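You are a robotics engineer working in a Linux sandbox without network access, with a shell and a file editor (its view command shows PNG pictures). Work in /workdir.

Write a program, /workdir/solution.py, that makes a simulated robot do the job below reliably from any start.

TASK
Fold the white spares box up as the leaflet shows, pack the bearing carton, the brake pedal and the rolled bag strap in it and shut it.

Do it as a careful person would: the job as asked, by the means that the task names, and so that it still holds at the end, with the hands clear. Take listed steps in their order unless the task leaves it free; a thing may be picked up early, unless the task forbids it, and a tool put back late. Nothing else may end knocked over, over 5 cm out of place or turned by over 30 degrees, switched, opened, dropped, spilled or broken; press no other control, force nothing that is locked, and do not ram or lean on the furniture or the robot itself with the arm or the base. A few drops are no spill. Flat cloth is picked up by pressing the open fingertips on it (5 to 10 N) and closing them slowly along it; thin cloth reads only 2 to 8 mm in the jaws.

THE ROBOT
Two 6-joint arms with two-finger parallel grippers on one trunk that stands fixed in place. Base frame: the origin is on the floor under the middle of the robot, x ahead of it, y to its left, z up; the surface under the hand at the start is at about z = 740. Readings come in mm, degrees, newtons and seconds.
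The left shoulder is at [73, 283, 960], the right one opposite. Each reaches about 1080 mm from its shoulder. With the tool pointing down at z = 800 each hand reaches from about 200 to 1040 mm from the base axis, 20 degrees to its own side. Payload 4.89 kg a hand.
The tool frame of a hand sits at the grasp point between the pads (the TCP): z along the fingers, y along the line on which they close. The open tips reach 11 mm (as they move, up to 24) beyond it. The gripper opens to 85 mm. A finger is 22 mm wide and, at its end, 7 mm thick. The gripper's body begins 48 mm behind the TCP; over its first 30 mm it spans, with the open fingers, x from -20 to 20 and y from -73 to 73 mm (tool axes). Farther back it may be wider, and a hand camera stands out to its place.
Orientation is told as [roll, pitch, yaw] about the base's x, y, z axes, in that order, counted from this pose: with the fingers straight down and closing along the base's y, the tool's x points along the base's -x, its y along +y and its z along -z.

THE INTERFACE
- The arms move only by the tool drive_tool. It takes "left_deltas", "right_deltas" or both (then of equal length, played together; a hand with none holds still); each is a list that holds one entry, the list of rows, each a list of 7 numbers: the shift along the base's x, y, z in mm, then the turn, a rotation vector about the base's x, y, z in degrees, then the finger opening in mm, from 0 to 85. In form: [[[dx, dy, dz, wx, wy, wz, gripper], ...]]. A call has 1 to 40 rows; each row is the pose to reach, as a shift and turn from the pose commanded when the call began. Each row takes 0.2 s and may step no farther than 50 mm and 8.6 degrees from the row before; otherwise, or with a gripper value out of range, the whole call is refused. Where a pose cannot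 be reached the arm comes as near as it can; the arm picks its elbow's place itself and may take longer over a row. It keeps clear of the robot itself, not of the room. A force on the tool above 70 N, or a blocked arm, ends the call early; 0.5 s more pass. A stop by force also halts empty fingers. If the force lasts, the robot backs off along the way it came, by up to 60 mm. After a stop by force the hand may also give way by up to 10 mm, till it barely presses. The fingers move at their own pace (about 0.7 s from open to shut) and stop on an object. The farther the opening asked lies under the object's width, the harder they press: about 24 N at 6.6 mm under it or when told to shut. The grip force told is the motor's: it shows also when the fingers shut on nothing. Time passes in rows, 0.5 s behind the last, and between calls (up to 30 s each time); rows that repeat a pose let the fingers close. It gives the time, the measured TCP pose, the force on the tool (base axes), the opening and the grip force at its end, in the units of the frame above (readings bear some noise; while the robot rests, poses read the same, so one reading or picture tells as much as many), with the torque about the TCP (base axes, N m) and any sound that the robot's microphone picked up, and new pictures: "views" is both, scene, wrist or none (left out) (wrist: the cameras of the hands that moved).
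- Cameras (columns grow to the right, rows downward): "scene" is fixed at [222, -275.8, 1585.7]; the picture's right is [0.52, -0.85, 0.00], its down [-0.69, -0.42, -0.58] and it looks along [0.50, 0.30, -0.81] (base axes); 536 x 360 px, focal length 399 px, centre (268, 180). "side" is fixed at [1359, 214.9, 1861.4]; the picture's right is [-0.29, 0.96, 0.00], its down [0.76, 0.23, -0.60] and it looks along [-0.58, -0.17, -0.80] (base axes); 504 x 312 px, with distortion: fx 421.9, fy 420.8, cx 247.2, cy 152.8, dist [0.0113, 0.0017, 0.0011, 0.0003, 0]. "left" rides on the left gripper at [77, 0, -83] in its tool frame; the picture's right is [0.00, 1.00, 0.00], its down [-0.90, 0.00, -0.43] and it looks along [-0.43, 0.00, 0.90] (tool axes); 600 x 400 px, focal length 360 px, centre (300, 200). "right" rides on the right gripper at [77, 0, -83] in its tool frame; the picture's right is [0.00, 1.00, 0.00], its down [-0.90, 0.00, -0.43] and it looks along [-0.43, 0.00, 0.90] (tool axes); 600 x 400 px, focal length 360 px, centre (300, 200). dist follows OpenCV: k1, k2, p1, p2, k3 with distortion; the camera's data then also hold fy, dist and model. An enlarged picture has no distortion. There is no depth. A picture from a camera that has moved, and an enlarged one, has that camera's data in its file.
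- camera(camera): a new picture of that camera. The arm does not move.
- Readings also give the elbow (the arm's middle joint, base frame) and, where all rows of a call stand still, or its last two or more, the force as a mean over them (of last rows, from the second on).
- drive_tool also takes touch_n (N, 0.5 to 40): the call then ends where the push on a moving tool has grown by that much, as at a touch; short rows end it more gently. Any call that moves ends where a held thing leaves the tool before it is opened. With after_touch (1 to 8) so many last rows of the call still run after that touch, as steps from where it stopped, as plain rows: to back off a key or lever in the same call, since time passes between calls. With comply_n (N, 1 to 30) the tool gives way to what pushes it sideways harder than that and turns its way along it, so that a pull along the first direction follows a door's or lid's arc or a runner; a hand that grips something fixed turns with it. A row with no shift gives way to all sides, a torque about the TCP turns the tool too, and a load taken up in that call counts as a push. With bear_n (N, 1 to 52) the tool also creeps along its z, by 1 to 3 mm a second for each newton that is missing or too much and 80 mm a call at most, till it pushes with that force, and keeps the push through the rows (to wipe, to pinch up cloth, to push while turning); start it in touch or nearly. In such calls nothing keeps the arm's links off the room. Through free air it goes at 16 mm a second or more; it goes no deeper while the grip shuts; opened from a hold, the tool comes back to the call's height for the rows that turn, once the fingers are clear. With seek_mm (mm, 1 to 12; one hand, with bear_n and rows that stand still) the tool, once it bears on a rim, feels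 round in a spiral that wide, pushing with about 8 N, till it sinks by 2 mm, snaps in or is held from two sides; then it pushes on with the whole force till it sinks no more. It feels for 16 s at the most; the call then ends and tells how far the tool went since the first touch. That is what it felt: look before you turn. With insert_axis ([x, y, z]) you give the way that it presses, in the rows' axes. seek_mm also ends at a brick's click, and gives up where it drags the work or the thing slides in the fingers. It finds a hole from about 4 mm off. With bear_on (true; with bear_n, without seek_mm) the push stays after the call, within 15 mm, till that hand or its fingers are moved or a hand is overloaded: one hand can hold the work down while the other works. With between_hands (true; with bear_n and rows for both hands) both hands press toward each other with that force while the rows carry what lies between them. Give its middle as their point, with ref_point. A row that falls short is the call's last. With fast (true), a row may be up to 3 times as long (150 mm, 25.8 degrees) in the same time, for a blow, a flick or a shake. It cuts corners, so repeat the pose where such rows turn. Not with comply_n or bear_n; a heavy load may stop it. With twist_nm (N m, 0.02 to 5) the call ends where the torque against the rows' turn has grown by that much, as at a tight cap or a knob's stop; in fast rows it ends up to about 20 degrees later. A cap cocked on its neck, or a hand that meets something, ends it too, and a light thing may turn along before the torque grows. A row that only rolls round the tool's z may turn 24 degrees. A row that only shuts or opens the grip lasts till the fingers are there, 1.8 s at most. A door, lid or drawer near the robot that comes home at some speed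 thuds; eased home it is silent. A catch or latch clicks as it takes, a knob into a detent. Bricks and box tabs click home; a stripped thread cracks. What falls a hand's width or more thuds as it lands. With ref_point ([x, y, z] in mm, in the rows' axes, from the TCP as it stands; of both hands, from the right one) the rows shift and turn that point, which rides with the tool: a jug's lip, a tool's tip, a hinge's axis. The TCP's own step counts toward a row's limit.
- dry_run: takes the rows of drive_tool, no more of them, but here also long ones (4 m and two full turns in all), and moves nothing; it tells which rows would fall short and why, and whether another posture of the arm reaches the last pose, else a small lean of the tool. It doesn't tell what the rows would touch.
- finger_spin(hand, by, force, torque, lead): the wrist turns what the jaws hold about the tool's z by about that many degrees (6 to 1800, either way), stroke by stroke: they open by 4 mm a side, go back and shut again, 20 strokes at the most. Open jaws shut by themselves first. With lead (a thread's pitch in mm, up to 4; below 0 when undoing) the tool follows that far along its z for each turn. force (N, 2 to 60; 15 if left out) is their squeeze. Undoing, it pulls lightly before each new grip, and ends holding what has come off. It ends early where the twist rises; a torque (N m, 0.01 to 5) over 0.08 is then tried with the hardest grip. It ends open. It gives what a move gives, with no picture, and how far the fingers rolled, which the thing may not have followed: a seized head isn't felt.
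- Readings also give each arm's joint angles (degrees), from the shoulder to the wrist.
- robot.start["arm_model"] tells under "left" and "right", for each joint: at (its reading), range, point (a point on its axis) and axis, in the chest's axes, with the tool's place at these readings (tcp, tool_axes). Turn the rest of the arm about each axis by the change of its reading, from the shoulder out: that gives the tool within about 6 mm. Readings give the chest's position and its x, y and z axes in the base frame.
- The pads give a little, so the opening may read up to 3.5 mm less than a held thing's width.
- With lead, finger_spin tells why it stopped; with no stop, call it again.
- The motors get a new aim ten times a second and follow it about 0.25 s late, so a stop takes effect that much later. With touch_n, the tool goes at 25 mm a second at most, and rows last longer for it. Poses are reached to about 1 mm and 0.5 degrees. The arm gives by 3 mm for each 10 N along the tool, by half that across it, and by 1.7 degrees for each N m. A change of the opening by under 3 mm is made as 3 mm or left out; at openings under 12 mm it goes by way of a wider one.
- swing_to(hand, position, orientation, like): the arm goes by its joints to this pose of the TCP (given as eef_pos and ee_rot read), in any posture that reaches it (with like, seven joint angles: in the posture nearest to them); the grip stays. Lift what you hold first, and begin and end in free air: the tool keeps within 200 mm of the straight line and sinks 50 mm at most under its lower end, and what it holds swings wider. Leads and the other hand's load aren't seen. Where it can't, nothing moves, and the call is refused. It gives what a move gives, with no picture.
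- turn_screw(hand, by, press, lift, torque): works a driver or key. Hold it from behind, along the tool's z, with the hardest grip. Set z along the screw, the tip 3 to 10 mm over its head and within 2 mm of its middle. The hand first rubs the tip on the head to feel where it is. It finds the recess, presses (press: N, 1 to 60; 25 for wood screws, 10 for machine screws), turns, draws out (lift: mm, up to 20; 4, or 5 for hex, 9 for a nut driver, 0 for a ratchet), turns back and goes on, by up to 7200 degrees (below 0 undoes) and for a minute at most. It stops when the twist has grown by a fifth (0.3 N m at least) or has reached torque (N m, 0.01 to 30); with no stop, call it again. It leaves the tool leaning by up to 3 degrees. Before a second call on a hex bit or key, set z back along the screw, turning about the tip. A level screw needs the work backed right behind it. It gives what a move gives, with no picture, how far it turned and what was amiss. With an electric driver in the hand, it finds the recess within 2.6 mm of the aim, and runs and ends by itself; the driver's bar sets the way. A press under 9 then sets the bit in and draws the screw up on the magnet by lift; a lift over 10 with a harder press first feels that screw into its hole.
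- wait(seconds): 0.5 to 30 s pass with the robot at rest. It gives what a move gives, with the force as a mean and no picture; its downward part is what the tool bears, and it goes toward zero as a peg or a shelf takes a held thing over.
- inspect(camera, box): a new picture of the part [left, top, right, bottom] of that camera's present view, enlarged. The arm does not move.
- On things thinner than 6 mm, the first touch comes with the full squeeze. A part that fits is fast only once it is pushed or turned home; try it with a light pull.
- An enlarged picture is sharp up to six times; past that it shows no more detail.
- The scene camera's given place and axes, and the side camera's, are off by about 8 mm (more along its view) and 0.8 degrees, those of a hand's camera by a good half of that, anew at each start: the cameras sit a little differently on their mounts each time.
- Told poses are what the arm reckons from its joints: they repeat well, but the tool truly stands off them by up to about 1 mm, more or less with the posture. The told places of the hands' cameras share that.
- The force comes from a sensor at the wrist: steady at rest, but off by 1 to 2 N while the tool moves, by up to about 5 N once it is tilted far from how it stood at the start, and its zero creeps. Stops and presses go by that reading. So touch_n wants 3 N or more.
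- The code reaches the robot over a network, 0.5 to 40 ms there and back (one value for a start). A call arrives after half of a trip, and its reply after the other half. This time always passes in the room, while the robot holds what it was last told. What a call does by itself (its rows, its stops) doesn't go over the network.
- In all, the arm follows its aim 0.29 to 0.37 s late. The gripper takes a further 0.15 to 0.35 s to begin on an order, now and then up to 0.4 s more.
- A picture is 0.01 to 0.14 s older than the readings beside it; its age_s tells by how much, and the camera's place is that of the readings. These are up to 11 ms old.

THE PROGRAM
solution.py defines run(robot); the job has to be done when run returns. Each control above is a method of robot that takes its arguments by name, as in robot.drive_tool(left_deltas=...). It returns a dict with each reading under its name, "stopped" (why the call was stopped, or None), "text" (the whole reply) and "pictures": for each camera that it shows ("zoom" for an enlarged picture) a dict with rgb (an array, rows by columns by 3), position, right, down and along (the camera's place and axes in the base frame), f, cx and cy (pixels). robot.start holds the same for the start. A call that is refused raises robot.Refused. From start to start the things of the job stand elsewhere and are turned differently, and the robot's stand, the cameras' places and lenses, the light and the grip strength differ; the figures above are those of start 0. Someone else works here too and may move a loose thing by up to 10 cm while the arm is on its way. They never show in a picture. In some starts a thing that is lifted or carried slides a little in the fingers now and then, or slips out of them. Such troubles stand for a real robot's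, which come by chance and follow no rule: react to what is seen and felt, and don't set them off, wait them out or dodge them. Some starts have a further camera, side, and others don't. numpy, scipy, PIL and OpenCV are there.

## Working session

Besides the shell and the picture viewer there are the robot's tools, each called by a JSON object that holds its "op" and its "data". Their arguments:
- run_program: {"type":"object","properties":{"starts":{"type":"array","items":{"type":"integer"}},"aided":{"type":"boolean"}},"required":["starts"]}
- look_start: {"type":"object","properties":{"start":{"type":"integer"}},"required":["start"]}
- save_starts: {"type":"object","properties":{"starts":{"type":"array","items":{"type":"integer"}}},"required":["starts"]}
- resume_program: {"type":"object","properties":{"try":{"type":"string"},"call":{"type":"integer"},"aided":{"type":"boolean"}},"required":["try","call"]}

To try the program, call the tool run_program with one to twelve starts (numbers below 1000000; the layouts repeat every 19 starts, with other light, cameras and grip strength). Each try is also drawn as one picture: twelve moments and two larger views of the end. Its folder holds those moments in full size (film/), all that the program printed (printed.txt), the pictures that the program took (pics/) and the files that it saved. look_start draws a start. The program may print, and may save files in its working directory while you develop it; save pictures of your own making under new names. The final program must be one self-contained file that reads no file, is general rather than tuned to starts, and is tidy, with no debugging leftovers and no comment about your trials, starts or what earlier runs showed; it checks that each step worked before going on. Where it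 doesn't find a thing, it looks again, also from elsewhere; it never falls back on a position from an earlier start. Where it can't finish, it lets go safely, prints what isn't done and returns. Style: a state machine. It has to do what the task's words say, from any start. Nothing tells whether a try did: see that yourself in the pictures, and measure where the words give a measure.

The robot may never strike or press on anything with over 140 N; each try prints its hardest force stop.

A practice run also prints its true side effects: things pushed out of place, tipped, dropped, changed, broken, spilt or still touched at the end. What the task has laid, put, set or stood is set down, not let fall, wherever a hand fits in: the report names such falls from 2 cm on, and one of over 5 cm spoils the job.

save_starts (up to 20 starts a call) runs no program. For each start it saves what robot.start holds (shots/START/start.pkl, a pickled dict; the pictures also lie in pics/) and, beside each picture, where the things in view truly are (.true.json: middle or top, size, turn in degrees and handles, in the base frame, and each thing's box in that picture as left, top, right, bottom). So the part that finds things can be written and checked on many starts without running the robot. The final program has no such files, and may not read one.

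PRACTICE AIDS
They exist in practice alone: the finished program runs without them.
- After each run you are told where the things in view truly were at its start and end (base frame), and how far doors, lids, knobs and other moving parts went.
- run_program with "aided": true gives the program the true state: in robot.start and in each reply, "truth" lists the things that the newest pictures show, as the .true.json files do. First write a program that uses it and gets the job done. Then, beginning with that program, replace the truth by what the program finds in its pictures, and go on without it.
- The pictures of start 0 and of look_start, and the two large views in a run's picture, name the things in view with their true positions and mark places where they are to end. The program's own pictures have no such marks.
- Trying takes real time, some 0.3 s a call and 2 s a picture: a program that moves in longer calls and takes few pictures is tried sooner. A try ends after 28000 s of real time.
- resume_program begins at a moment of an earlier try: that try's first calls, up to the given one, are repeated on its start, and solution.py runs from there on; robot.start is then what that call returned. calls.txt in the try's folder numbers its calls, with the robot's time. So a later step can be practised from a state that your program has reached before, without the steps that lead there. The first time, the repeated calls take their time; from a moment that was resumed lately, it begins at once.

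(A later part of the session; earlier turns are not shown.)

```bash
cd /workdir && cat src/p8_job.py; cat dev/rehearse.py dev/vlib.py dev/mont.py dev/last.sh
```

```text
# ---------------------------------------------------------------- the job

EARS = {sign: {f"{side} back ear": 1, f"{side} front ear": -1} for sign, side in SIDE_NAME.items()}
INSIDE = vec(78, 48)
SIDE_STANDS, EAR_STANDS, WING_STANDS = 86, 62, 89


def in_zone(zone, place):
    return map_value(np.float32(zone), put(place, np.zeros(3))) > 0.5


class Job(Worker):
    """The steps of the job. Each checks its own result and returns the name of the next."""

    def survey(self):
        """Finds the blank, the spares and the free table, and trues up the hand cameras on the blank."""
        views = []
        for number in range(len(OVERVIEWS)):
            views += self.overview(number)
            boxes = [fit_box([view], search_box(view, Box((680, 50, 0)), 280, np.arange(-235, 125, 4)), reaches=(16, 10, 6, 4, 3))
                     for view in views[-2:]]
            amount, best = max((evidence(view, box, 3)[1].sum(), i) for i, (view, box) in enumerate(zip(views[-2:], boxes)))
            if amount > 130:
                break
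        else:
            raise Trouble("the flat box was not found")
        self.box = boxes[best]
        self.whites = {hand: card_colour([view for view in views if view.hand == hand], self.box) for hand in HANDS}
        self.find_spares([spare for spare in SPARES if not self.sight(spare, views)])
        self.table = Table(views, self.box, self.spares)
        for hand in HANDS:
            self.rest(OTHER[hand])
            views += self.calibrate(hand, [view for view in views if view.hand == hand])
        self.rest(*HANDS)
        for spare in SPARES:
            self.sight(spare, views, 30)
        self.table = Table(views, self.box, self.spares)
        self.site = choose_site(self.table)
        return "first_side"

    def calibrate(self, hand, earlier):
        """Fits a camera's mount to views of the blank from all round, and returns the new views."""
        views, middle = [], put(self.box.place, BLANK_MIDDLE)
        for camera, height in ((90, 300), (150, 380), (210, 260), (270, 300))[::1 if hand == "left" else -1]:
            poses = (viewing(middle, height + extra, camera + swing, tilt)
                     for extra, swing, tilt in itertools.product((0, 80, 160), (0, 25, -25), (22, 32, 12)))
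            for q in itertools.islice((q for q in poses if margin(self.table, hand, [q]) > 10), 1):
                self.travel(hand, q)
                views.append(self.look(hand))
        self.box = fit_box(earlier + views, self.box, mounts=[self.mounts[hand]], reaches=(16, 10, 6, 4, 3, 2))
        if len(views) < 2 or min(support(view, self.box) for view in views) < FOUND:
            raise Trouble(f"the {hand} camera's views of the blank do not agree")
        self.whites[hand] = card_colour(views, self.box)
        return views

    def clear(self, zone):
        """Parks the spares that lie in a zone."""
        for spare in SPARES:
            if in_zone(zone, self.spares[spare]):
                self.park(spare, zone)
        self.rest(*HANDS)

    def swept(self, places):
        """The part of the table that the blank covers at these places."""
        outline = Box((0, 0, 0)).points("corners") - Z * TABLE_Z
        return np.any([footprint(put(place, outline), 50) for place in places], 0)

    def first_side(self):
        """Folds one side where the blank lies, so that there is a wall to slide it by."""
        options = []
        for sign in [sign for sign in SIDES if self.box.folds[SIDES[sign].name] > 25] or SIDES:
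            fold, slide = plan_first_side(self.table, self.box.place, sign), plan_slide(self.table, self.box.place, self.site, sign)
            options.append((min(fold[0], slide[0]), sign, fold, slide))
        room, sign, fold, slide = max(options, key=lambda option: option[0])
        if room < 0:
            return "drag"
        _, worker, camera, hold = fold
        self.clear(self.swept(slide[3]) | footprint(put(self.box.place, WORK_AREA), 60))
        self.hold(OTHER[worker], hold)
        self.fold(worker, SIDES[sign], camera, 165, 35, 30, SIDE_STANDS, EARS[sign])
        self.rest(*HANDS)
        return "slide"

    def drag(self):
        """Draws a blank that lies too awkwardly for any fold toward the site, under one fingertip."""
        shift = put(self.site, BLANK_MIDDLE) - put(self.box.place, BLANK_MIDDLE)
        shift *= min(1, 80 / max(1, length(shift)))
        self.clear(self.swept([self.box.place, self.box.place + shift]))
        holds = [(hand, holding(0, 50, local_camera(hand, self.box.place, toward - self.box.place[2]), lean))
                 for hand in HANDS for toward in (150, 210) for lean in (0, HOLD_LEAN)]
        hand, q = max(holds, key=lambda hold: min(30, margin(self.table, hold[0], [placed(self.box.place, hold[1])])))
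        self.hold(hand, q, press=4)
        self.arms.go({hand: [shifted(self.arms.aims[hand], shift)]}, 8)
        self.box = self.box.but(place=self.box.place + shift)
        self.rest(hand)
        self.find_box()
        self.rest(*HANDS)
        return "first_side"

    def slide(self):
        """Slides the blank by its standing side to where both arms reach it well."""
        sign = max(SIDES, key=lambda sign: self.box.folds[SIDES[sign].name])
        room, hand, camera, places = plan_slide(self.table, self.box.place, self.site, sign)
        if room < -8:
            raise Trouble("there is no room to slide the blank")
        self.clear(self.swept(places))
        grip = on_side(sign, camera, 44)
        self.approach(hand, grip)
        self.pinch(hand, grip)
        error = self.box.place - places[0]
        places = [place + error * share for place, share in zip(places, np.linspace(1, 0, len(places)))]
        self.arms.go({hand: [placed(place, shifted(grip, opening=0)) for place in places]}, 15, 4)
        self.box = self.box.but(place=self.site)
        self.move(hand, [grip], settle=2)
        self.approach(hand, grip, height=220)
        if np.any(np.abs(self.box.place - self.site) > (15, 15, 6)):
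            raise Trouble("the blank did not follow the hand")
        for spare in SPARES:
            if not handy(self.site, put(self.spares[spare], np.zeros(3))):
                self.park(spare, np.zeros(self.table.to_edge.shape, bool))
        self.clear(footprint(put(self.site, WORK_AREA), 50))
        return "second_side"

    def hold_for_side(self, sign):
        """Holds the base for work on a side, and returns the hand that is free for it."""
        worker = SIDE_NAME[sign]
        self.rest(worker)
        self.hold(OTHER[worker], holding(-25 * sign, 0, 270 - 90 * sign))
        return worker

    def second_side(self):
        sign = min(SIDES, key=lambda sign: self.box.folds[SIDES[sign].name])
        self.fold(self.hold_for_side(sign), SIDES[sign], 270, 165, 35, 30, SIDE_STANDS, EARS[sign])
        self.rest(*HANDS)
        return "ears"

    def ears(self):
        for sign in SIDES:
            hand, camera = self.hold_for_side(sign), 270 + 90 * sign
            above = pose((sign * SIDE_X, 0, 0), camera)
            for extra in (0, 8, 16):
                self.approach(hand, above, dict.fromkeys(EARS[sign], (-55, 100)), 170)
                ears = {name: end for name, end in EARS[sign].items() if self.box.folds[name] < EAR_STANDS}
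                if not ears:
                    break
                for name, end in ears.items():
                    self.turn_ear(hand, sign, end, camera, self.box.folds[name] - 14, 155 + extra)
                    self.box = self.box.but({name: 79})
            else:
                raise Trouble("an ear does not stay folded")
        self.rest(*HANDS)
        return "front"

    def turn_ear(self, hand, sign, end, camera, start, top):
        q = behind_ear(sign, end, camera, start)
        self.move(hand, [at_height(q, 80), q], 40)
        self.move(hand, [behind_ear(sign, end, camera, angle) for angle in np.linspace(start, top, 19)], settle=1)
        back = [behind_ear(sign, end, camera, angle) for angle in np.linspace(top, 65, 7)]
        self.move(hand, back + [at_height(back[-1], 80)], 20)

    def front(self):
        """Raises the front wall and rolls the wall top and the inner wall over the ears."""
        above = pose((0, -150, 0), 360)
        self.approach("right", above, {"front wall": (0, 95), "wall top": (0, 70)}, 170)
        if self.box.folds["front wall"] < 15 and self.box.folds["wall top"] < 12:
            self.move("right", [pose((0, -230, 170), 360)])
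            self.hold("left", holding(0, -77, 90))
            self.approach("right", TOP_OF_FRONT.at_edge(360, TOP_OF_FRONT.depth + 7))
            if not self.lift_edge("right", TOP_OF_FRONT, 360, 65, 20):
                raise Trouble("the edge of the inner wall slid off the fingertip")
            self.box = self.box.but({"wall top": 19})
            self.move("right", [pose((0, -185, 90), 360), pose((0, -230, 170), 360)])
        self.hold("left", holding(0, 35, 90), press=14)
        self.approach("right", above, height=170)
        self.move("right", [pose((0, -185, 90), 360, -90, 45, 36)])
        if self.box.folds["front wall"] < 15:
            self.raise_front()
        self.roll_front()
        self.rest("left")
        self.move("right", [pose((0, -62, 80), 360), pose((0, -62, 54), 360)])
        self.move("right", [pose((0, -62, 36), 360)], 2, settle=2)
        self.box = self.box.but({name: 90 for name in ("front wall", "wall top", "inner wall", *EARS[1], *EARS[-1])
                                 if "back" not in name} | {hinge.name: 90 for hinge in SIDES.values()})
        self.approach("right", pose((0, -110, 0), 360), {"front wall": (40, 95)}, 200)
        if self.box.folds["front wall"] < 82:
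            raise Trouble("the tabs did not stay in their slots")
        self.box = self.box.but({"front wall": 90})
        return "back_wall"

    def raise_front(self):
        start = scooping(0, 110, 45)
        self.move("right", [standing(start, 20), standing(start, 1), standing(scooping(0, 86, 45), 1)], 8)
        self.move("right", [scooping(angle, 83 - angle / 8, 45 - 0.3 * max(0, angle - 30)) for angle in range(10, 111, 10)], 6)
        self.arms.wait(5)
        self.move("right", [scooping(80, 73, 30), scooping(60, 76, 35), scooping(45, 85, 40), scooping(45, 125, 45)], 12)
        self.box = self.box.but({"front wall": 45, "wall top": 33})

    def roll_front(self):
        self.move("right", [pushing(35, 125), pushing(40, 95), pushing(50, 70)], 12)
        self.move("right", [pushing(angle, 68) for angle in range(60, 101, 10)], 6)
        self.move("right", [rolling(60, 5, 20, 28), rolling(80, 10, 22, 21)], 4)
        self.move("right", [rolling(90, 20, 24, 20)], 3)
        self.move("right", [rolling(90, 45, 27, 20), rolling(90, 70, 31, 16)], 2, 3)
        self.box = self.box.but({"front wall": 51, "wall top": 54, "inner wall": 32})
        self.move("right", [pose((0, -EAR_Y, 12), 360)], 2, 3, settle=4)
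        for height in (22, 26, 30, 34):
            if self.arms.opening("right") > 12:
                self.move("right", [pose((0, -EAR_Y, height), 360)], 2, settle=2)
        if not 6 < self.arms.opening("right") <= 12:
            raise Trouble("the inner wall did not swing in")
        self.move("right", [pose((0, -EAR_Y, 18), 360)], 2, settle=1)
        self.move("right", [pose((0, -EAR_Y, 18), 360, opening=36)], settle=2)
        self.rise("right")

    def back_wall(self):
        """Creases the back wall by tipping the tray up while the lid is held flat."""
        self.hold("right", holding(30, 186, 0))
        self.box.lying = "back wall"
        for top in (93, 100, 100):
            self.approach("left", on_tray(self.box.folds["back wall"], 36), {"back wall": (0, 70)}, 190)
            tilt = self.box.folds["back wall"]
            if tilt > 34:
                return "wings_and_flap"
            self.pinch("left", on_tray(tilt, 36))
            self.move("left", [on_tray(angle, 0) for angle in np.linspace(tilt, top, 24)])
            self.arms.wait(15)
            self.move("left", [on_tray(angle, 0) for angle in np.linspace(top, 47, 12)])
            self.box = self.box.but({"back wall": 45})
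            self.move("left", [on_tray(47, 36)], settle=2)
        raise Trouble("the back wall does not stay folded")

    def wings_and_flap(self):
        """With the box lying on its lid: the wings are bent to stand, the flap only so far that it will spring."""
        if self.here("right")[2] > 20:
            self.hold("right", holding(30, 186, 0))
        self.fold("left", WINGS[-1], 270, 168, 29, 25, WING_STANDS)
        self.fold("left", FLAP, 180, 104, 27, 0, 42)
        self.rest(*HANDS)
        self.hold("left", holding(-30, 186, 180))
        self.fold("right", WINGS[1], 270, 168, 29, 25, WING_STANDS)
        self.rest("right")
        return "stand_up"

    def stand_up(self):
        """Tips the tray back onto its base, which raises the lid."""
        if self.box.lying != "base":
            self.approach("left", on_tray(self.box.folds["back wall"], 36), {"back wall": (30, 70)}, 190)
            tilt = self.box.folds["back wall"]
            self.pinch("left", on_tray(tilt, 36))
            self.move("left", [on_tray(angle, 0) for angle in np.linspace(tilt, 0, 13)])
            self.box.lying = "base"
            self.move("left", [on_tray(0, 36)], settle=2)
        self.rest("left")
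        self.look_inside()
        return "pack"

    def look_inside(self):
        self.approach("right", pose((0, -10, 0), 270, opening=85), {"back wall": (25, 70)}, 230)

    def packed(self, spare):
        corners = seen_from(self.box.place, put(self.spares[spare], spare.solid))
        return np.all(np.abs(corners[:, :2] - (0, 2)) < INSIDE + 1)

    def pack(self):
        for _ in range(3 * len(SPARES)):
            waiting = [spare for spare in SPARES if not self.packed(spare)]
            if not waiting:
                break
            spare = min(waiting, key=lambda spare: self.floor(self.spares[spare]) == 0)
            slots = [spare.slot] + [spare.slot * (0, 1, 1) + X * x for x in (0, -50, 50, -25, 25)]
            goals = [vec(*put(self.box.place, slot * (1, 1, 0))[:2], self.box.place[2] + slot[2]) for slot in slots]
            if not self.carry(spare, [goal for goal in goals if self.fits(spare, goal)], CARD, (0, 15)):
                self.park(spare, np.zeros(self.table.to_edge.shape, bool))
        self.rest("left")
        self.look_inside()
        view = self.look("right")
        for spare in SPARES:
            if not (self.sight(spare, [view], 30) and self.packed(spare)):
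                raise Trouble(f"the {spare.name} is not in the box")
        return "shut"

    def fits(self, spare, goal):
        """Whether a spare at the goal keeps clear of the others."""
        room = footprint(put(goal, spare.solid), 4)
        return not any((room & footprint(put(place, other.solid))).any() for other, place in self.spares.items() if other is not spare)

    def shut(self):
        """The left hand brings the lid over; the right one folds the flap in behind the front wall and presses."""
        self.approach("right", pose((0, -40, 0), 360), {"back wall": (25, 95), "lid": (0, 60)}, 200)
        wall, lid = self.box.folds["back wall"], self.box.folds["back wall"] + self.box.folds["lid"]
        self.hold("right", holding(0, -62, 270, 35, WALL_HEIGHT + CARD), press=8)
        start = behind_lid(wall, lid, 123)
        self.travel("left", placed(self.box.place, shifted(start, -25 * spoke(lid + 90))))
        self.move("left", [behind_lid(*angles) for angles in np.linspace((wall - 2, lid - 2), (90, max(lid, 90)), 11)], 10)
        over = [behind_lid(90, angle, 105 - 0.6 * (angle - 90)) for angle in np.linspace(max(lid, 90), 150, 13)]
        self.move("left", over[:-2], 10)
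        self.box = self.box.but({"back wall": 52, "lid": 28})
        self.move("right", [shifted(self.here("right"), Z * 12), pose((0, -130, 70), 270, -90, 35), pose((0, -130, 130), 360, -90, 15, 48)])
        self.move("left", over[-2:], 10)
        self.move("right", [shifted(tucking(27, 55), Z * 30), tucking(27, 55)], 12)
        self.move("left", [shifted(self.here("left"), (0, 10, 15)), behind_box(85, 70), behind_box(85, 36), behind_box(67.5, 36)], 10)
        free = self.force("right")
        for q in [tucking(*angles) for angles in ((26, 70), (25, 90), (23, 108), (16, 106), (11.5, 103))] + [on_lid(11.5), on_lid(6), on_lid(1)]:
            self.move("right", [q], 3, 3, settle=1)
            if length(self.force("right") - free) > 16:
                raise Trouble("the lid does not go down freely")
        self.arms.wait(10)
        self.rise("right", 100)
        self.move("left", [behind_box(85, 36)])
        self.rest("left")
        return "check_shut"

    def check_shut(self):
        self.arms.wait(10)
        self.box = self.box.but(dict.fromkeys(("back wall", "lid", "flap", *(wing.name for wing in WINGS.values())), 90))
        self.approach("right", pose((0, -110, 0), 360), {"lid": (30, 96)}, 220)
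        self.rest(*HANDS)
        if self.box.folds["back wall"] + self.box.folds["lid"] < 174:
            raise Trouble("the lid does not stay shut")
        return "done"

    def recover(self):
        """After trouble: lets go, and finds the box and the spares anew."""
        self.let_go()
        if self.site is not None:
            self.rest(*HANDS)
            self.find_box()
            views = self.overview(0)
            for spare in SPARES:
                self.sight(spare, views)
            self.rest(*HANDS)


STILL_TO_DO = {
    "survey": "finding the box and the spares",
    "first_side": "folding the sides",
    "drag": "folding the sides",
    "slide": "folding the second side",
    "second_side": "folding the second side",
    "ears": "folding the ears",
    "front": "folding the front wall",
    "back_wall": "folding the back wall",
    "wings_and_flap": "folding the lid's wings and flap",
    "stand_up": "standing the box on its base",
    "pack": "packing the spares",
    "shut": "shutting the lid",
    "check_shut": "shutting the lid",
}
MOST_ATTEMPTS = 5


def run(robot):
    job, state = Job(robot), "survey"
    attempts, troubled = dict.fromkeys(STILL_TO_DO, 0), False
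    while state != "done" and attempts[state] < MOST_ATTEMPTS:
        attempts[state] += 1
        try:
            if troubled:
                job.recover()
            state, troubled = getattr(job, state)(), False
        except (Trouble, robot.Refused) as trouble:
            print(f"Trouble while {STILL_TO_DO[state]}: {trouble}.")
            troubled = True
    if state == "done":
        print("The box is folded, packed and shut.")
        return
    try:
        job.let_go()
    except (Trouble, robot.Refused) as trouble:
        print(f"Trouble while letting go: {trouble}.")
    print(f"Not done: {STILL_TO_DO[state]} and all that follows.")
"""kinematic rehearsal of src/ on the 19 layouts: no vision, no contact"""
exec(open('/workdir/dev/vlib.py').read())
L=pickle.load(open('/workdir/tmp/layouts.pkl','rb'))
class FakeArms(Arms):
    def __init__(s,robot): s.aims={h:REST[h].copy() for h in HANDS}; s.t=0; s.worst=[1e9,1e9,1e9]; s.open={h:0 for h in HANDS}; s.tag=''; s.where=['']*3
    def pose(s,h): return s.aims[h].copy()
    def opening(s,h): return s.open[h]
    def force(s,h): return np.zeros(3)
    def wait(s,t): s.t+=t
    def go(s,paths,step=30,swing=7,settle=0,touch=None,carrying=False):
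        rows=in_rows({h:[s.aims[h],*p] for h,p in paths.items()},step,swing); s.t+=.2*(len(rows)+settle)+.5
        for r in rows:
            for h,q in r.items():
                assert CAMERA_RANGE[h][0]-1<=q[3]<=CAMERA_RANGE[h][1]+1,(h,q)
                assert length(tcp(q)-tcp(s.aims[h]))<50
            s.aims.update(r)
            v=(min(arm_joints(h,q)[4] for h,q in r.items()),gap(*(arm_balls(h,q) for h,q in s.aims.items())),min(s.table.ball_room(arm_balls(h,q)) for h,q in r.items()))
            for i in range(3):
                if v[i]<s.worst[i]:
                    s.worst[i]=v[i]; f=sys._getframe(1)
                    while f.f_code.co_filename[-6:]!='job.py' and f.f_back: f=f.f_back
                    s.where[i]=f'{s.tag}:{f.f_lineno}'
        return False
Arms=FakeArms
class Fake(Job):
    def look(s,h): s.arms.t+=.6
    def locate(s,h,creases=()): s.look(h)
    def sight(s,sp,v,radius=0): return True
    def hold(s,hand,q,press=18):
        s.approach(hand,q,height=max(HOVER-25,q[2]+60)); s.move(hand,[q]); s.arms.t+=6
    def lift_edge(s,hand,hinge,camera,top=85,lean=0):
        s.move(hand,[hinge.at_edge(camera,hinge.depth+7)]+[hinge.at_edge(camera,hinge.depth,a,lean*a/top) for a in range(0,top+1,5)]); s.arms.t+=5; return True
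    def pinch(s,h,q): s.arms.open[h]=3; Job.pinch(s,h,q)
    def roll_front(s): s.arms.open['right']=9; Job.roll_front(s)
    def take(s,hand,spare,width,start,end):
        s.arms.open[hand]=width; p=carry_path(hand,shifted(start,opening=0),shifted(end,opening=0),s.obstacles(spare))
        s.moves.append('%s%s%s(%d,%d)h%d'%(spare.name.split()[-1][0],hand[0].upper(),'l%d'%length(start[4:6]) if length(start[4:6])>1 else '',*end[:2],max(q[2] for q in p)-740)); Job.take(s,hand,spare,width,start,end)
    def find_box(s): pass
def rehearse(n,site=None,box=None,state='first_side',until='done',quiet=False):
    j=Fake(None); j.table=Table.__new__(Table); j.table.__dict__=L[n][0]; j.arms.table=j.table; j.moves=[]
    j.box=Box(L[n][1] if box is None else box); j.spares={sp:L[n][2][sp.name].copy() for sp in SPARES}; j.site=choose_site(j.table) if site is None else vec(*site); t=time.time(); err=''; k=0
    while state!=until and k<20:
        j.arms.tag=state; k+=1
        if state=='drag': j.moves.append('DRAG')
        try: state=getattr(j,state)()
        except Trouble as e: err=f'{state}: {e}'; break
    quiet or print(n,j.site[:2],'t%.0f cpu%.0f'%(j.arms.t,time.time()-t),*['%s%.0f@%s'%x for x in zip('RGT',j.arms.worst,j.arms.where)],*j.moves,err,flush=True)
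    return j
if __name__=='__main__':
    for n in ([int(a) for a in sys.argv[1:]] or range(19)): rehearse(n)
import sys, pickle, time, glob
sys.path.insert(0,'/workdir/dev')
import os
for f in sorted(glob.glob('/workdir/src/p*.py')): exec(compile(open(f).read(), f, 'exec'))
from PIL import Image
np.set_printoptions(precision=2, suppress=True, linewidth=200)
def own_pose(p):
    A=np.array([p['right'],p['down'],p['along']]).T
    C=np.array([[0,1,0],unit(vec(-.9,0,-.43)),unit(vec(-.43,0,.9))]).T
    R=A@C.T; t=np.array(p['position'])-R@vec(77,0,-83)
    up=-R[:,2]; lean=unit(up[:2])*np.degrees(np.arccos(min(1,up[2]))); x=(turn(vec(lean[1],-lean[0],0))@R)[:,0]
    return vec(*(t+TIP*R[:,2]),bearing(x),*lean,85)
def survey(s):
    P,T,T0=pickle.load(open(glob.glob(f'/workdir/runs/027_start{s}/survey.pkl')[0],'rb'))
    M={h:np.zeros(6) for h in HANDS}
    return [View(p,p['hand'],M[p['hand']],arm_balls(p['hand'],own_pose(p))) for p in P],M,T
def draw(v,box=None,k=2,gamma=.7,pts=None):
    im=(np.clip(v.rgb/max(120,np.percentile(v.rgb,99)),0,1)**gamma*255*(.6+.4*v.open[...,None])).astype(np.uint8)
    im=cv2.resize(im,None,fx=k,fy=k,interpolation=cv2.INTER_CUBIC)
    if box is not None:
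        n,px,nr=white_edges(v,box); o,c=find_edges(v,px,nr,1.5); s=v.sees(px)
        for p,cc in zip(px[s],c[s]): cv2.circle(im,tuple(int(x) for x in ((p+.5)*k-.5)*16),20,(0,200,0) if cc>.5 else (255,0,0),-1,cv2.LINE_AA,4)
    if pts is not None:
        for p in v.project(pts): cv2.circle(im,tuple(int(x) for x in ((p+.5)*k-.5)*16),20,(255,255,0),-1,cv2.LINE_AA,4)
    return im
def show(ims,n,name='m'):
    while len(ims)%n: ims.append(ims[0]*0)
    Image.fromarray(np.vstack([np.hstack(ims[i:i+n]) for i in range(0,len(ims),n)])).save(f'/workdir/tmp/{name}.png')
import sys
from PIL import Image, ImageDraw
import numpy as np
fs=sys.argv[2:]; n=int(sys.argv[1])
ims=[Image.open(f).convert('RGB') for f in fs]
w=max(i.width for i in ims); h=max(i.height for i in ims)
W=Image.new('RGB',(w*n,h*((len(ims)+n-1)//n)))
for k,(i,f) in enumerate(zip(ims,fs)):
    a=np.array(i)/255.; i=Image.fromarray((a**0.7*255).astype(np.uint8))
    ImageDraw.Draw(i).text((4,4),f.split('/')[-1],fill=(255,255,0)); W.paste(i,(k%n*w,k//n*h))
W.save('/workdir/tmp/m.png')
#!/bin/bash
cd /workdir; date; d=$(ls -d runs/* | tail -1); echo $d; sed -E 's/[lr][bf]e=(8[5-9]|9[0-2]) //g; s/[lr]s=(89|90|91) ?//g' $d/printed.txt | cut -c1-150 | head -${1:-200}; tail -1 $d/calls.txt
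```

```bash
cd /workdir; cat dev/core.py dev/ops.py
```

```text
import numpy as np, cv2, pickle, time
from PIL import Image
from scipy.spatial.transform import Rotation
np.set_printoptions(precision=1, suppress=True, linewidth=200)
HANDS = ('left', 'right')
X, Y, Z = np.eye(3)
TIP = 23.8
DOWN = np.diag([-1., 1., -1.])
def vec(*a): return np.array(a, float)
def sin(d): return np.sin(np.radians(d))
def cos(d): return np.cos(np.radians(d))
def heading(d): return vec(cos(d), sin(d), 0)
def turn(w): return Rotation.from_rotvec(w, degrees=True).as_matrix()
def rotvec(R): return Rotation.from_matrix(R).as_rotvec(degrees=True)
def wrap(d, period=360): return (d + period/2) % period - period/2
def tip_rise(g): return TIP - 24.1 + 57 - np.sqrt(57**2 - (g/2 - 6.3)**2)
def aim(p, cam, toward=0, lean=0, grip=0):
    """x y z of the shut fingertips, camera side, lean (x, y), opening"""
    return vec(*p, cam, lean*cos(toward), lean*sin(toward), grip)
def axes(q): return turn(vec(-q[5], q[4], 0)) @ turn(Z*(q[3] - 180)) @ DOWN
def tcp(q): return q[:3] - TIP*axes(q)[:, 2]
def shifted(q, d=(0, 0, 0), grip=None):
    q = q.copy(); q[:3] += d
    if grip is not None: q[6] = grip
    return q
FINGER = np.array([(a*x, y, h) for x, y, h in ((8, 0, 0), (8, 6, 0), (11, 6, 3), (7, 11, 6.5), (7, 12.5, 11)) for a in (1, -1)])
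def foremost(q, d):
    P = np.vstack([FINGER*(1, s, -1) + (0, s*q[6]/2, -tip_rise(q[6])) for s in (1, -1)]) @ axes(q).T
    h = P @ d; w = np.exp((h - h.max())/.2)
    return w @ P/w.sum()
def touching(q, point, d):
    q = q.copy(); q[:3] = point - foremost(q, d); return q
def by_pad(q, point, d):
    """the pose that puts the tip of the pad facing along d at point"""
    R = axes(q); q = q.copy()
    q[:3] = point + R[:, 1]*np.sign(R[:, 1] @ d)*q[6]/2 + R[:, 2]*tip_rise(q[6]); return q
def standing(q, z):
    q = q.copy(); q[2] = z - foremost(q, -Z)[2]; return q

def arm_points(h, q):
    side = 1 if h == 'left' else -1
    R = axes(q); pan = vec(60, 420*side, 960)
    w3 = q[:3] - 266*R[:, 2]; d = w3 - pan
    a = np.degrees(np.arctan2(d[1], d[0]) + side*np.arcsin(min(1, 134/np.hypot(d[0], d[1]))))
    out = heading(a + 90*side)
    k = np.cross(out*side, -R[:, 2]); w2 = w3 - 100*k/np.linalg.norm(k); w1 = w2 + 127*out
    d = w1 - pan + 7*out; span = np.linalg.norm(d); u = d/span
    x = min(425, (span**2 + 425**2 - 392**2)/(2*span))
    elbow = pan - 7*out + x*u + np.sqrt(425**2 - x**2)*np.cross(u, out*side)
    return w3, w2, w1, elbow, 817 - span
def body(h, q):
    w3, w2, w1, elbow, _ = arm_points(h, q); g = q[6]/2
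    hand = np.array([(0, s*y, -z, r) for s in (1, -1) for y, z, r in ((g+2, 8, 11), (g+2, 28, 12), (g+12, 52, 17), (max(g, 20)+16, 72, 19), (44, 90, 19))]
                    + [(0, 0, -95, 30), (0, 0, -140, 40), (78, 0, -122, 30), (48, 0, -128, 20), (-42, 0, -124, 18)])
    B = [np.c_[q[:3] + hand[:, :3] @ axes(q).T, hand[:, 3]]]
    for a, b, n in ((q[:3] + .6*(w3 - q[:3]), w3 + .08*(w3 - q[:3]), 5), (w3, w2 + .2*(w2 - w3), 5), (w2, w1 + .15*(w1 - w2), 5), (w1, elbow, 10)):
        B.append(np.c_[np.linspace(a, b, n), np.full(n, 42)])
    return np.vstack(B)
def clearance(ql, qr):
    A, B = body('left', ql), body('right', qr)
    return (np.linalg.norm(A[:, None, :3] - B[:, :3], axis=2) - A[:, 3:] - B[:, 3]).min()

class Rig:
    def __init__(s, robot):
        s.r = robot; s.T = {}; s.note(robot.start)
        s.cmd = {h: s.meas(h) for h in HANDS}
        for h in HANDS:
            if s.cmd[h][6] < 1.5: s.cmd[h][6] = 0
        s.O = vec(0, 0, 740); s.yaw = 0
        s.log = []
        if robot.start['t'] > 0:
            import glob
            for f in sorted(glob.glob('/workdir/runs/*/state.pkl')):
                for t, pl, pr, st in pickle.load(open(f, 'rb')):
                    if abs(t - robot.start['t']) < .4 and np.allclose(np.r_[pl, pr], np.r_[robot.start['left_eef_pos'], robot.start['right_eef_pos']], atol=.5): s.cmd, s.O, s.yaw = st
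            print('resumed', s.O, s.yaw)
    def save(s):
        s.log.append((s.last['t'], s.last['left_eef_pos'], s.last['right_eef_pos'], ({h: q.copy() for h, q in s.cmd.items()}, s.O.copy(), s.yaw)))
        if not s.fake: pickle.dump(s.log, open('state.pkl', 'wb'))
    def note(s, r):
        if 'left_eef_pos' in r: s.last = r
        for t in r.get('truth', []) or []: s.T[t['name'].replace('white spares box ', '')] = t
        return r
    def meas(s, h):
        R = Rotation.from_euler('xyz', s.last[h+'_ee_rot'], degrees=True).as_matrix() @ DOWN
        up = -R[:, 2]; k = np.hypot(*up[:2]); lean = up[:2]/max(k, 1e-9)*np.degrees(np.arctan2(k, up[2]))
        x = (turn(vec(lean[1], -lean[0], 0)) @ R)[:, 0]
        mid = 160 if h == 'left' else 200
        cam = mid + wrap(np.degrees(np.arctan2(x[1], x[0])) - mid)
        return vec(*(s.last[h+'_eef_pos'] + TIP*R[:, 2]), cam, *lean, np.clip(s.last[h+'_opening'], 0, 85))
    def F(s, h): return turn(-Z*s.yaw) @ s.last[h+'_ft_force']
    def world(s, q):
        B = turn(Z*s.yaw); return vec(*(s.O + B @ q[:3]), q[3] + s.yaw, *(B[:2, :2] @ q[4:6]), q[6])
    def local(s, q):
        B = turn(-Z*s.yaw); return vec(*(B @ (q[:3] - s.O)), q[3] - s.yaw, *(B[:2, :2] @ q[4:6]), q[6])
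    def here(s, h): return s.local(s.cmd[h])
    def go(s, W, mm=30, deg=7, hold=0, **kw):
        for h in W:
            m = s.meas(h)
            if np.linalg.norm(s.F(h)) < 2 and np.linalg.norm(m[:3]-s.cmd[h][:3]) > 2.5:
                print('   off', h, m-s.cmd[h])
        rows = {h: [s.cmd[h]] for h in W}
        for i in range(len(next(iter(W.values())))):
            k = 1
            for h in W:
                d = W[h][i] - rows[h][-1]; a = np.linalg.norm(d[3:6])
                k = max(k, np.linalg.norm(d[:3])/mm, a/deg)
            k = int(np.ceil(k - 1e-6))
            for h in W: rows[h] += list(np.linspace(rows[h][-1], W[h][i], k+1)[1:])
        rows = {h: r[1:] + r[-1:]*hold for h, r in rows.items()}
        N = len(next(iter(rows.values())))
        gap = [clearance(*[rows[h][i] if h in rows else s.meas(h) for h in HANDS]) for i in range(N)]
        if min(gap) < 12:
            i = np.argmin(gap); Q = [rows[h][i] if h in rows else s.meas(h) for h in HANDS]; A, B = body('left', Q[0]), body('right', Q[1])
            D = np.linalg.norm(A[:, None, :3] - B[:, :3], axis=2) - A[:, 3:] - B[:, 3]
            print('   GAP', np.round(min(gap)), 'row', i, 'of', N, *np.unravel_index(D.argmin(), D.shape), *[s.local(q).round() for q in Q])
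        assert min(gap) > 0
        for h in rows: assert min(arm_points(h, q)[4] for q in rows[h]) > 5, 'reach'
        for a in range(0, N, 40):
            args = {h+'_deltas': [[[*map(float, tcp(q)-tcp(s.cmd[h])), *map(float, rotvec(axes(q) @ axes(s.cmd[h]).T)), float(w)] for q in rows[h][a:a+40] for w in [q[6]]]] for h in W}
            r = s.note(s.r.drive_tool(**args, **kw))
            for h in W: s.cmd[h] = rows[h][a:a+40][-1].copy()
            for ln in r['text'].split('\n'):
                if 'sound' in ln.lower() or 'short' in ln.lower(): print('   >>', ln[:200])
            if r['stopped']:
                print('   STOP', r['stopped'][:150])
                for h in HANDS: s.cmd[h][:6] = s.meas(h)[:6]
                break
        s.save(); return r
    def mv(s, h, L, **kw): return s.go({h: [s.world(q) for q in L]}, **kw)
    def wait(s, t):
        while t > 0: s.note(s.r.wait(seconds=min(t, 30))); t -= 30
        s.save()
    def look(s, cams=('scene', 'side')):
        for c in cams: s.note(s.r.camera(camera=c))
    def frame(s):
        b = s.T['white spares box']; s.O = vec(b['centre'][0], b['centre'][1], 740); s.yaw = b['yaw']
    def P(s, *p): return s.O + turn(Z*s.yaw) @ vec(*p)
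    def st(s, tag=''):
        print(tag, 't=%.0f' % s.last['t'], *[' '.join(f"{h[0]}:{s.local(s.meas(h))[:3]}F{s.F(h)}o{s.last[h+'_opening']:.1f}".split()) for h in HANDS if s.meas(h)[2] < 900])
    def ang(s, tag='', look=True):
        if look: s.look(('side',))
        b = s.T['white spares box']
        print('   ', tag, 'box', turn(-Z*s.yaw) @ (b['centre']-s.O), b['yaw'], b['tilt'], ' '.join(''.join(w[0] for w in k.split())+'=%.0f' % t['now'] for k, t in sorted(s.T.items()) if 'now' in t and abs(t['now']) > .5))
    def zoom(s, name, p, cam='scene', w=300):
        c = s.r.camera(camera=cam)['pictures'][cam]
        d = s.P(*p) - c['position']; z = d @ c['along']
        u = c['cx']+c['f']*(d@c['right'])/z; v = c['cy']+c['f']*(d@c['down'])/z; k = c['f']*w/z/2
        H, Wd = c['rgb'].shape[:2]
        r = s.note(s.r.inspect(camera=cam, box=[int(max(0,u-k)), int(max(0,v-k*.67)), int(min(Wd,u+k)), int(min(H,v+k*.67))]))
        Image.fromarray(r['pictures']['zoom']['rgb']).save(name+'.png')
class Ops(Rig):
    fake = False
    def up(s, h, z=130):
        q = s.here(h)
        if q[2] < z: s.mv(h, [shifted(q, Z*(z-q[2]))])
    def over(s, h, q, z=110, **kw):
        """travel at height z to above q, then down to q"""
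        a = s.here(h); L = []
        if a[2] < z: L.append(shifted(a, Z*(z-a[2])))
        s.mv(h, L+[shifted(q, Z*(max(z, q[2])-q[2])), q], mm=40, deg=8, **kw)
    def park(s, h):
        s.up(h); s.go({h: [aim((560, 330 if h == 'left' else -330, 960), 180)]}, mm=45, deg=8)
    def hold(s, h, q, press=18, z=3, via=110):
        q = standing(q, z)
        s.over(h, shifted(q, Z*4), via); zero = s.F(h)
        s.mv(h, [shifted(q, -Z*press - vec(*q[4:6], 0)*.1)], mm=4, hold=1); f = s.F(h) - zero
        s.mv(h, [shifted(s.here(h), f*(1, 1, 0)/2.6)], hold=1); print('hold', f, s.F(h) - zero, s.local(s.meas(h))[:3] - q[:3])
    def pick(s, h, t, cam):
        q = aim((t['centre'][0], t['centre'][1], 743), cam, grip=62)
        s.over(h, s.local(q)); s.mv(h, [shifted(s.here(h), grip=0)], hold=1); s.st('grip')
    def place(s, h, q, z):
        s.over(h, shifted(q, Z*3, 0), z)
        s.mv(h, [shifted(q, grip=0)], mm=3); s.st('set')
        s.mv(h, [shifted(q, grip=52)], hold=1); s.up(h)
    def stage1(s, h, c, a, L, cam, top=85, load=13, leave=True, spiral=0, tilt=0):
        u = heading(a); half = 6
        at = lambda r, t: aim(c + u*(half + r*cos(t) + 1.5*sin(t)) + Z*(1.5 - 1.5*cos(t) + r*sin(t) - half*sin(tilt*t/top)), cam, a, tilt*t/top)
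        s.over(h, shifted(at(L+6, 0), Z*4), 40)
        s.mv(h, [shifted(at(L+6, 0), -Z)], mm=3)
        r = L-load/2.6
        for i in range(4):
            s.mv(h, [shifted(at(r, 0), -Z)], mm=3)
            f = s.F(h) @ u
            if f > load-1 or s.fake: break
            r -= min(4, (load+1.5-f)/2.3)
        s.st('r=%.1f' % r)
        step = 5 if L < 60 else 2.5
        s.mv(h, [at(r - spiral*min(1, t/15), t) for t in np.arange(step, top+1, step)]); s.st('lifted')
        assert s.fake or s.F(h) @ (u*cos(top) + Z*sin(top)) > 1 or s.F(h) @ u > 1.5
        if leave: s.mv(h, [at(r+12, top)], mm=4)
    def stage2(s, h, c, a, L, cam, top, r=33, lean=30, wait=0):
        u = heading(a); c = c + Z*1.5
        def arc(t):
            n = u*sin(t) - Z*cos(t)
            return touching(aim(c, cam, a, lean*np.clip((170-t)/70, 0, 1)), c + r*(u*cos(t) + Z*sin(t)) + 1.5*n, -n if t > 86 else -u)
        q = standing(touching(aim(c, cam, a, lean), c + u*(L+6), -u), 2)
        s.mv(h, [shifted(q, Z*45), q], mm=15, deg=8)
        s.mv(h, [shifted(q, -u*(L+6-r*.85))] + [arc(t) for t in np.linspace(35, top, 12)], mm=8, hold=1); s.st('over'); s.ang()
        s.wait(wait)
        s.mv(h, [arc(t) for t in np.linspace(top, 75, 7)], mm=10); s.up(h, 80)
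    def ear(s, h, sx, sy, cam, top=155, r=38):
        c = vec(91.4*sx, 63.3*sy, 0); e0 = Y*sy; e1 = -X*sx
        arc = lambda t, z=10: aim(c + r*(e0*cos(t) + e1*sin(t)) + 14.5*(e0*sin(t) - e1*cos(t)) + Z*z, cam)
        s.over(h, arc(-45), 80)
        s.mv(h, [arc(t) for t in np.linspace(-35, top, 18)], hold=1); s.st('ear')
        s.mv(h, [arc(t) for t in np.linspace(top, 65, 7)] + [arc(65, 80)], mm=20)
    def drag(s, pl, pr, O, yaw):
        Q = {'left': standing(aim((*pl, 0), 90+20-s.yaw, 90-s.yaw, 10), 3), 'right': standing(aim((*pr, 0), 270-20-s.yaw, -90-s.yaw, 10), 3)}
        W = {h: s.world(q) for h, q in Q.items()}
        s.go({h: [shifted(W[h], Z*120), shifted(W[h], Z*3)] for h in HANDS}, mm=40, deg=8)
        s.go({h: [shifted(W[h], -Z*4)] for h in HANDS}, mm=3, hold=1); s.st('press')
        P = {h: [] for h in HANDS}
        for t in np.linspace(0, 1, 21)[1:]:
            B = turn(Z*(s.yaw + t*(yaw-s.yaw))); o = s.O + t*(vec(*O, 740)-s.O)
            for h in HANDS:
                w = W[h].copy(); w[:3] = o + B @ Q[h][:3] - Z*4; P[h].append(w)
        s.go(P, mm=10); s.st('dragged')
        s.go({h: [shifted(s.cmd[h], Z*120)] for h in HANDS})
    def chain(s, t1, t2, r, lean, grip=0, cam=360):
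        e = lambda t: vec(0, -cos(t), sin(t)); t = t1 + t2; n = vec(0, -sin(t), -cos(t))
        return touching(aim((0, 0, 0), cam, -90, lean, grip), vec(0, -66.6, 1.5) + 45.1*e(t1) + r*e(t) + 1.5*n, -n)
    def steer(s, h, sx, cam, O, yaw):
        q = aim((91.4*sx, 0, 14), cam, grip=44)
        s.over(h, q, 80); q = shifted(q, grip=0); s.mv(h, [q], hold=2); s.st('handle')
        O0, y0, P = s.O.copy(), s.yaw, []
        for t in np.linspace(0, 1, 21)[1:]:
            s.O = O0 + t*(vec(*O, 740) - O0); s.yaw = y0 + t*(yaw - y0); P.append(s.world(q))
        s.go({h: P}, mm=15, deg=4); s.st('steered')
        s.mv(h, [shifted(q, grip=44)], hold=2); s.up(h, 80); s.ang()
    def front(s):
        s.over('right', aim((40, -260, 70), 360), 70)
        s.hold('left', aim((0, -77, 0), 90, 90, 28), via=70)
        s.stage1('right', vec(0, -111.7, 0), -90, 50.3, 360, top=65, tilt=20)
        s.over('right', aim((0, -185, 70), 360, -90, 45, 36), 70)
        s.over('left', aim((0, 35, 40), 90, 90, 28), 40); s.ang(); s.frame()
        s.hold('left', aim((0, 35, 0), 90, 90, 28), press=14, via=20)
        H = vec(0, -66.6, 1.5)
        def scoop(t, r, lean): return by_pad(aim((0, 0, 0), 360, -90, lean, 36), H + r*vec(0, -cos(t), sin(t)), Y)
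        s.mv('right', [standing(scoop(0, 110, 45), 20), standing(scoop(0, 110, 45), 1), standing(scoop(0, 86, 45), 1)], mm=8)
        s.mv('right', [scoop(t, 83-t/8, 45-max(0, t-30)*.3) for t in np.arange(10, 111, 10)], mm=6); s.st('raised'); s.ang()
        s.wait(5)
        def push(t, r): return by_pad(aim((0, 0, 0), 360, -90, 50, 40), H + r*vec(0, -cos(t), sin(t)), -Y)
        def vee(wt, iw, r, za):
            e = lambda t: vec(0, sin(t), cos(t)); t = wt + iw
            B = H + 45.1*Z + 6.6*e(wt) + r*e(t) + 1.5*e(t - 90); A = vec(0, -68.1, za); d = B - A
            return by_pad(aim((0, 0, 0), 360, -90, np.degrees(np.arctan2(d[2], d[1])), np.linalg.norm(d)), B, -Y)
        s.mv('right', [scoop(80, 73, 30), scoop(60, 76, 35), scoop(45, 85, 40), scoop(45, 125, 45), push(35, 125), push(40, 95), push(50, 70)], mm=12)
        s.mv('right', [push(t, 68) for t in (60, 70, 80, 90, 100)], mm=6); s.st('100'); s.ang()
        s.mv('right', [vee(60, 5, 20, 28), vee(80, 10, 22, 21)], mm=4); s.st('80'); s.ang()
        s.mv('right', [vee(90, 20, 24, 20)], mm=3); s.st('90/20'); s.ang()
        s.mv('right', [vee(90, 45, 27, 20)], mm=2, deg=3); s.st('90/45'); s.ang()
        s.mv('right', [vee(90, 70, 31, 16)], mm=2, deg=3); s.st('90/70'); s.ang()
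        s.mv('right', [aim((0, -63.3, 12), 360, grip=0)], mm=2, deg=3, hold=4); s.st('shut'); s.ang()
        s.mv('right', [aim((0, -58, 12), 360, grip=36)], hold=3); s.st('open'); s.ang()
    def tray(s, t, grip):
        """pinch on the left side wall with the tray turned t about the back crease"""
        H = vec(0, 66.6, 1.5)
        return aim(H + turn(-X*t) @ (vec(-91.4, 5, 22) - H), 90, 90, t - 45, grip)
    def back(s, q, d): return shifted(q, -axes(q)[:, 2]*d)
```

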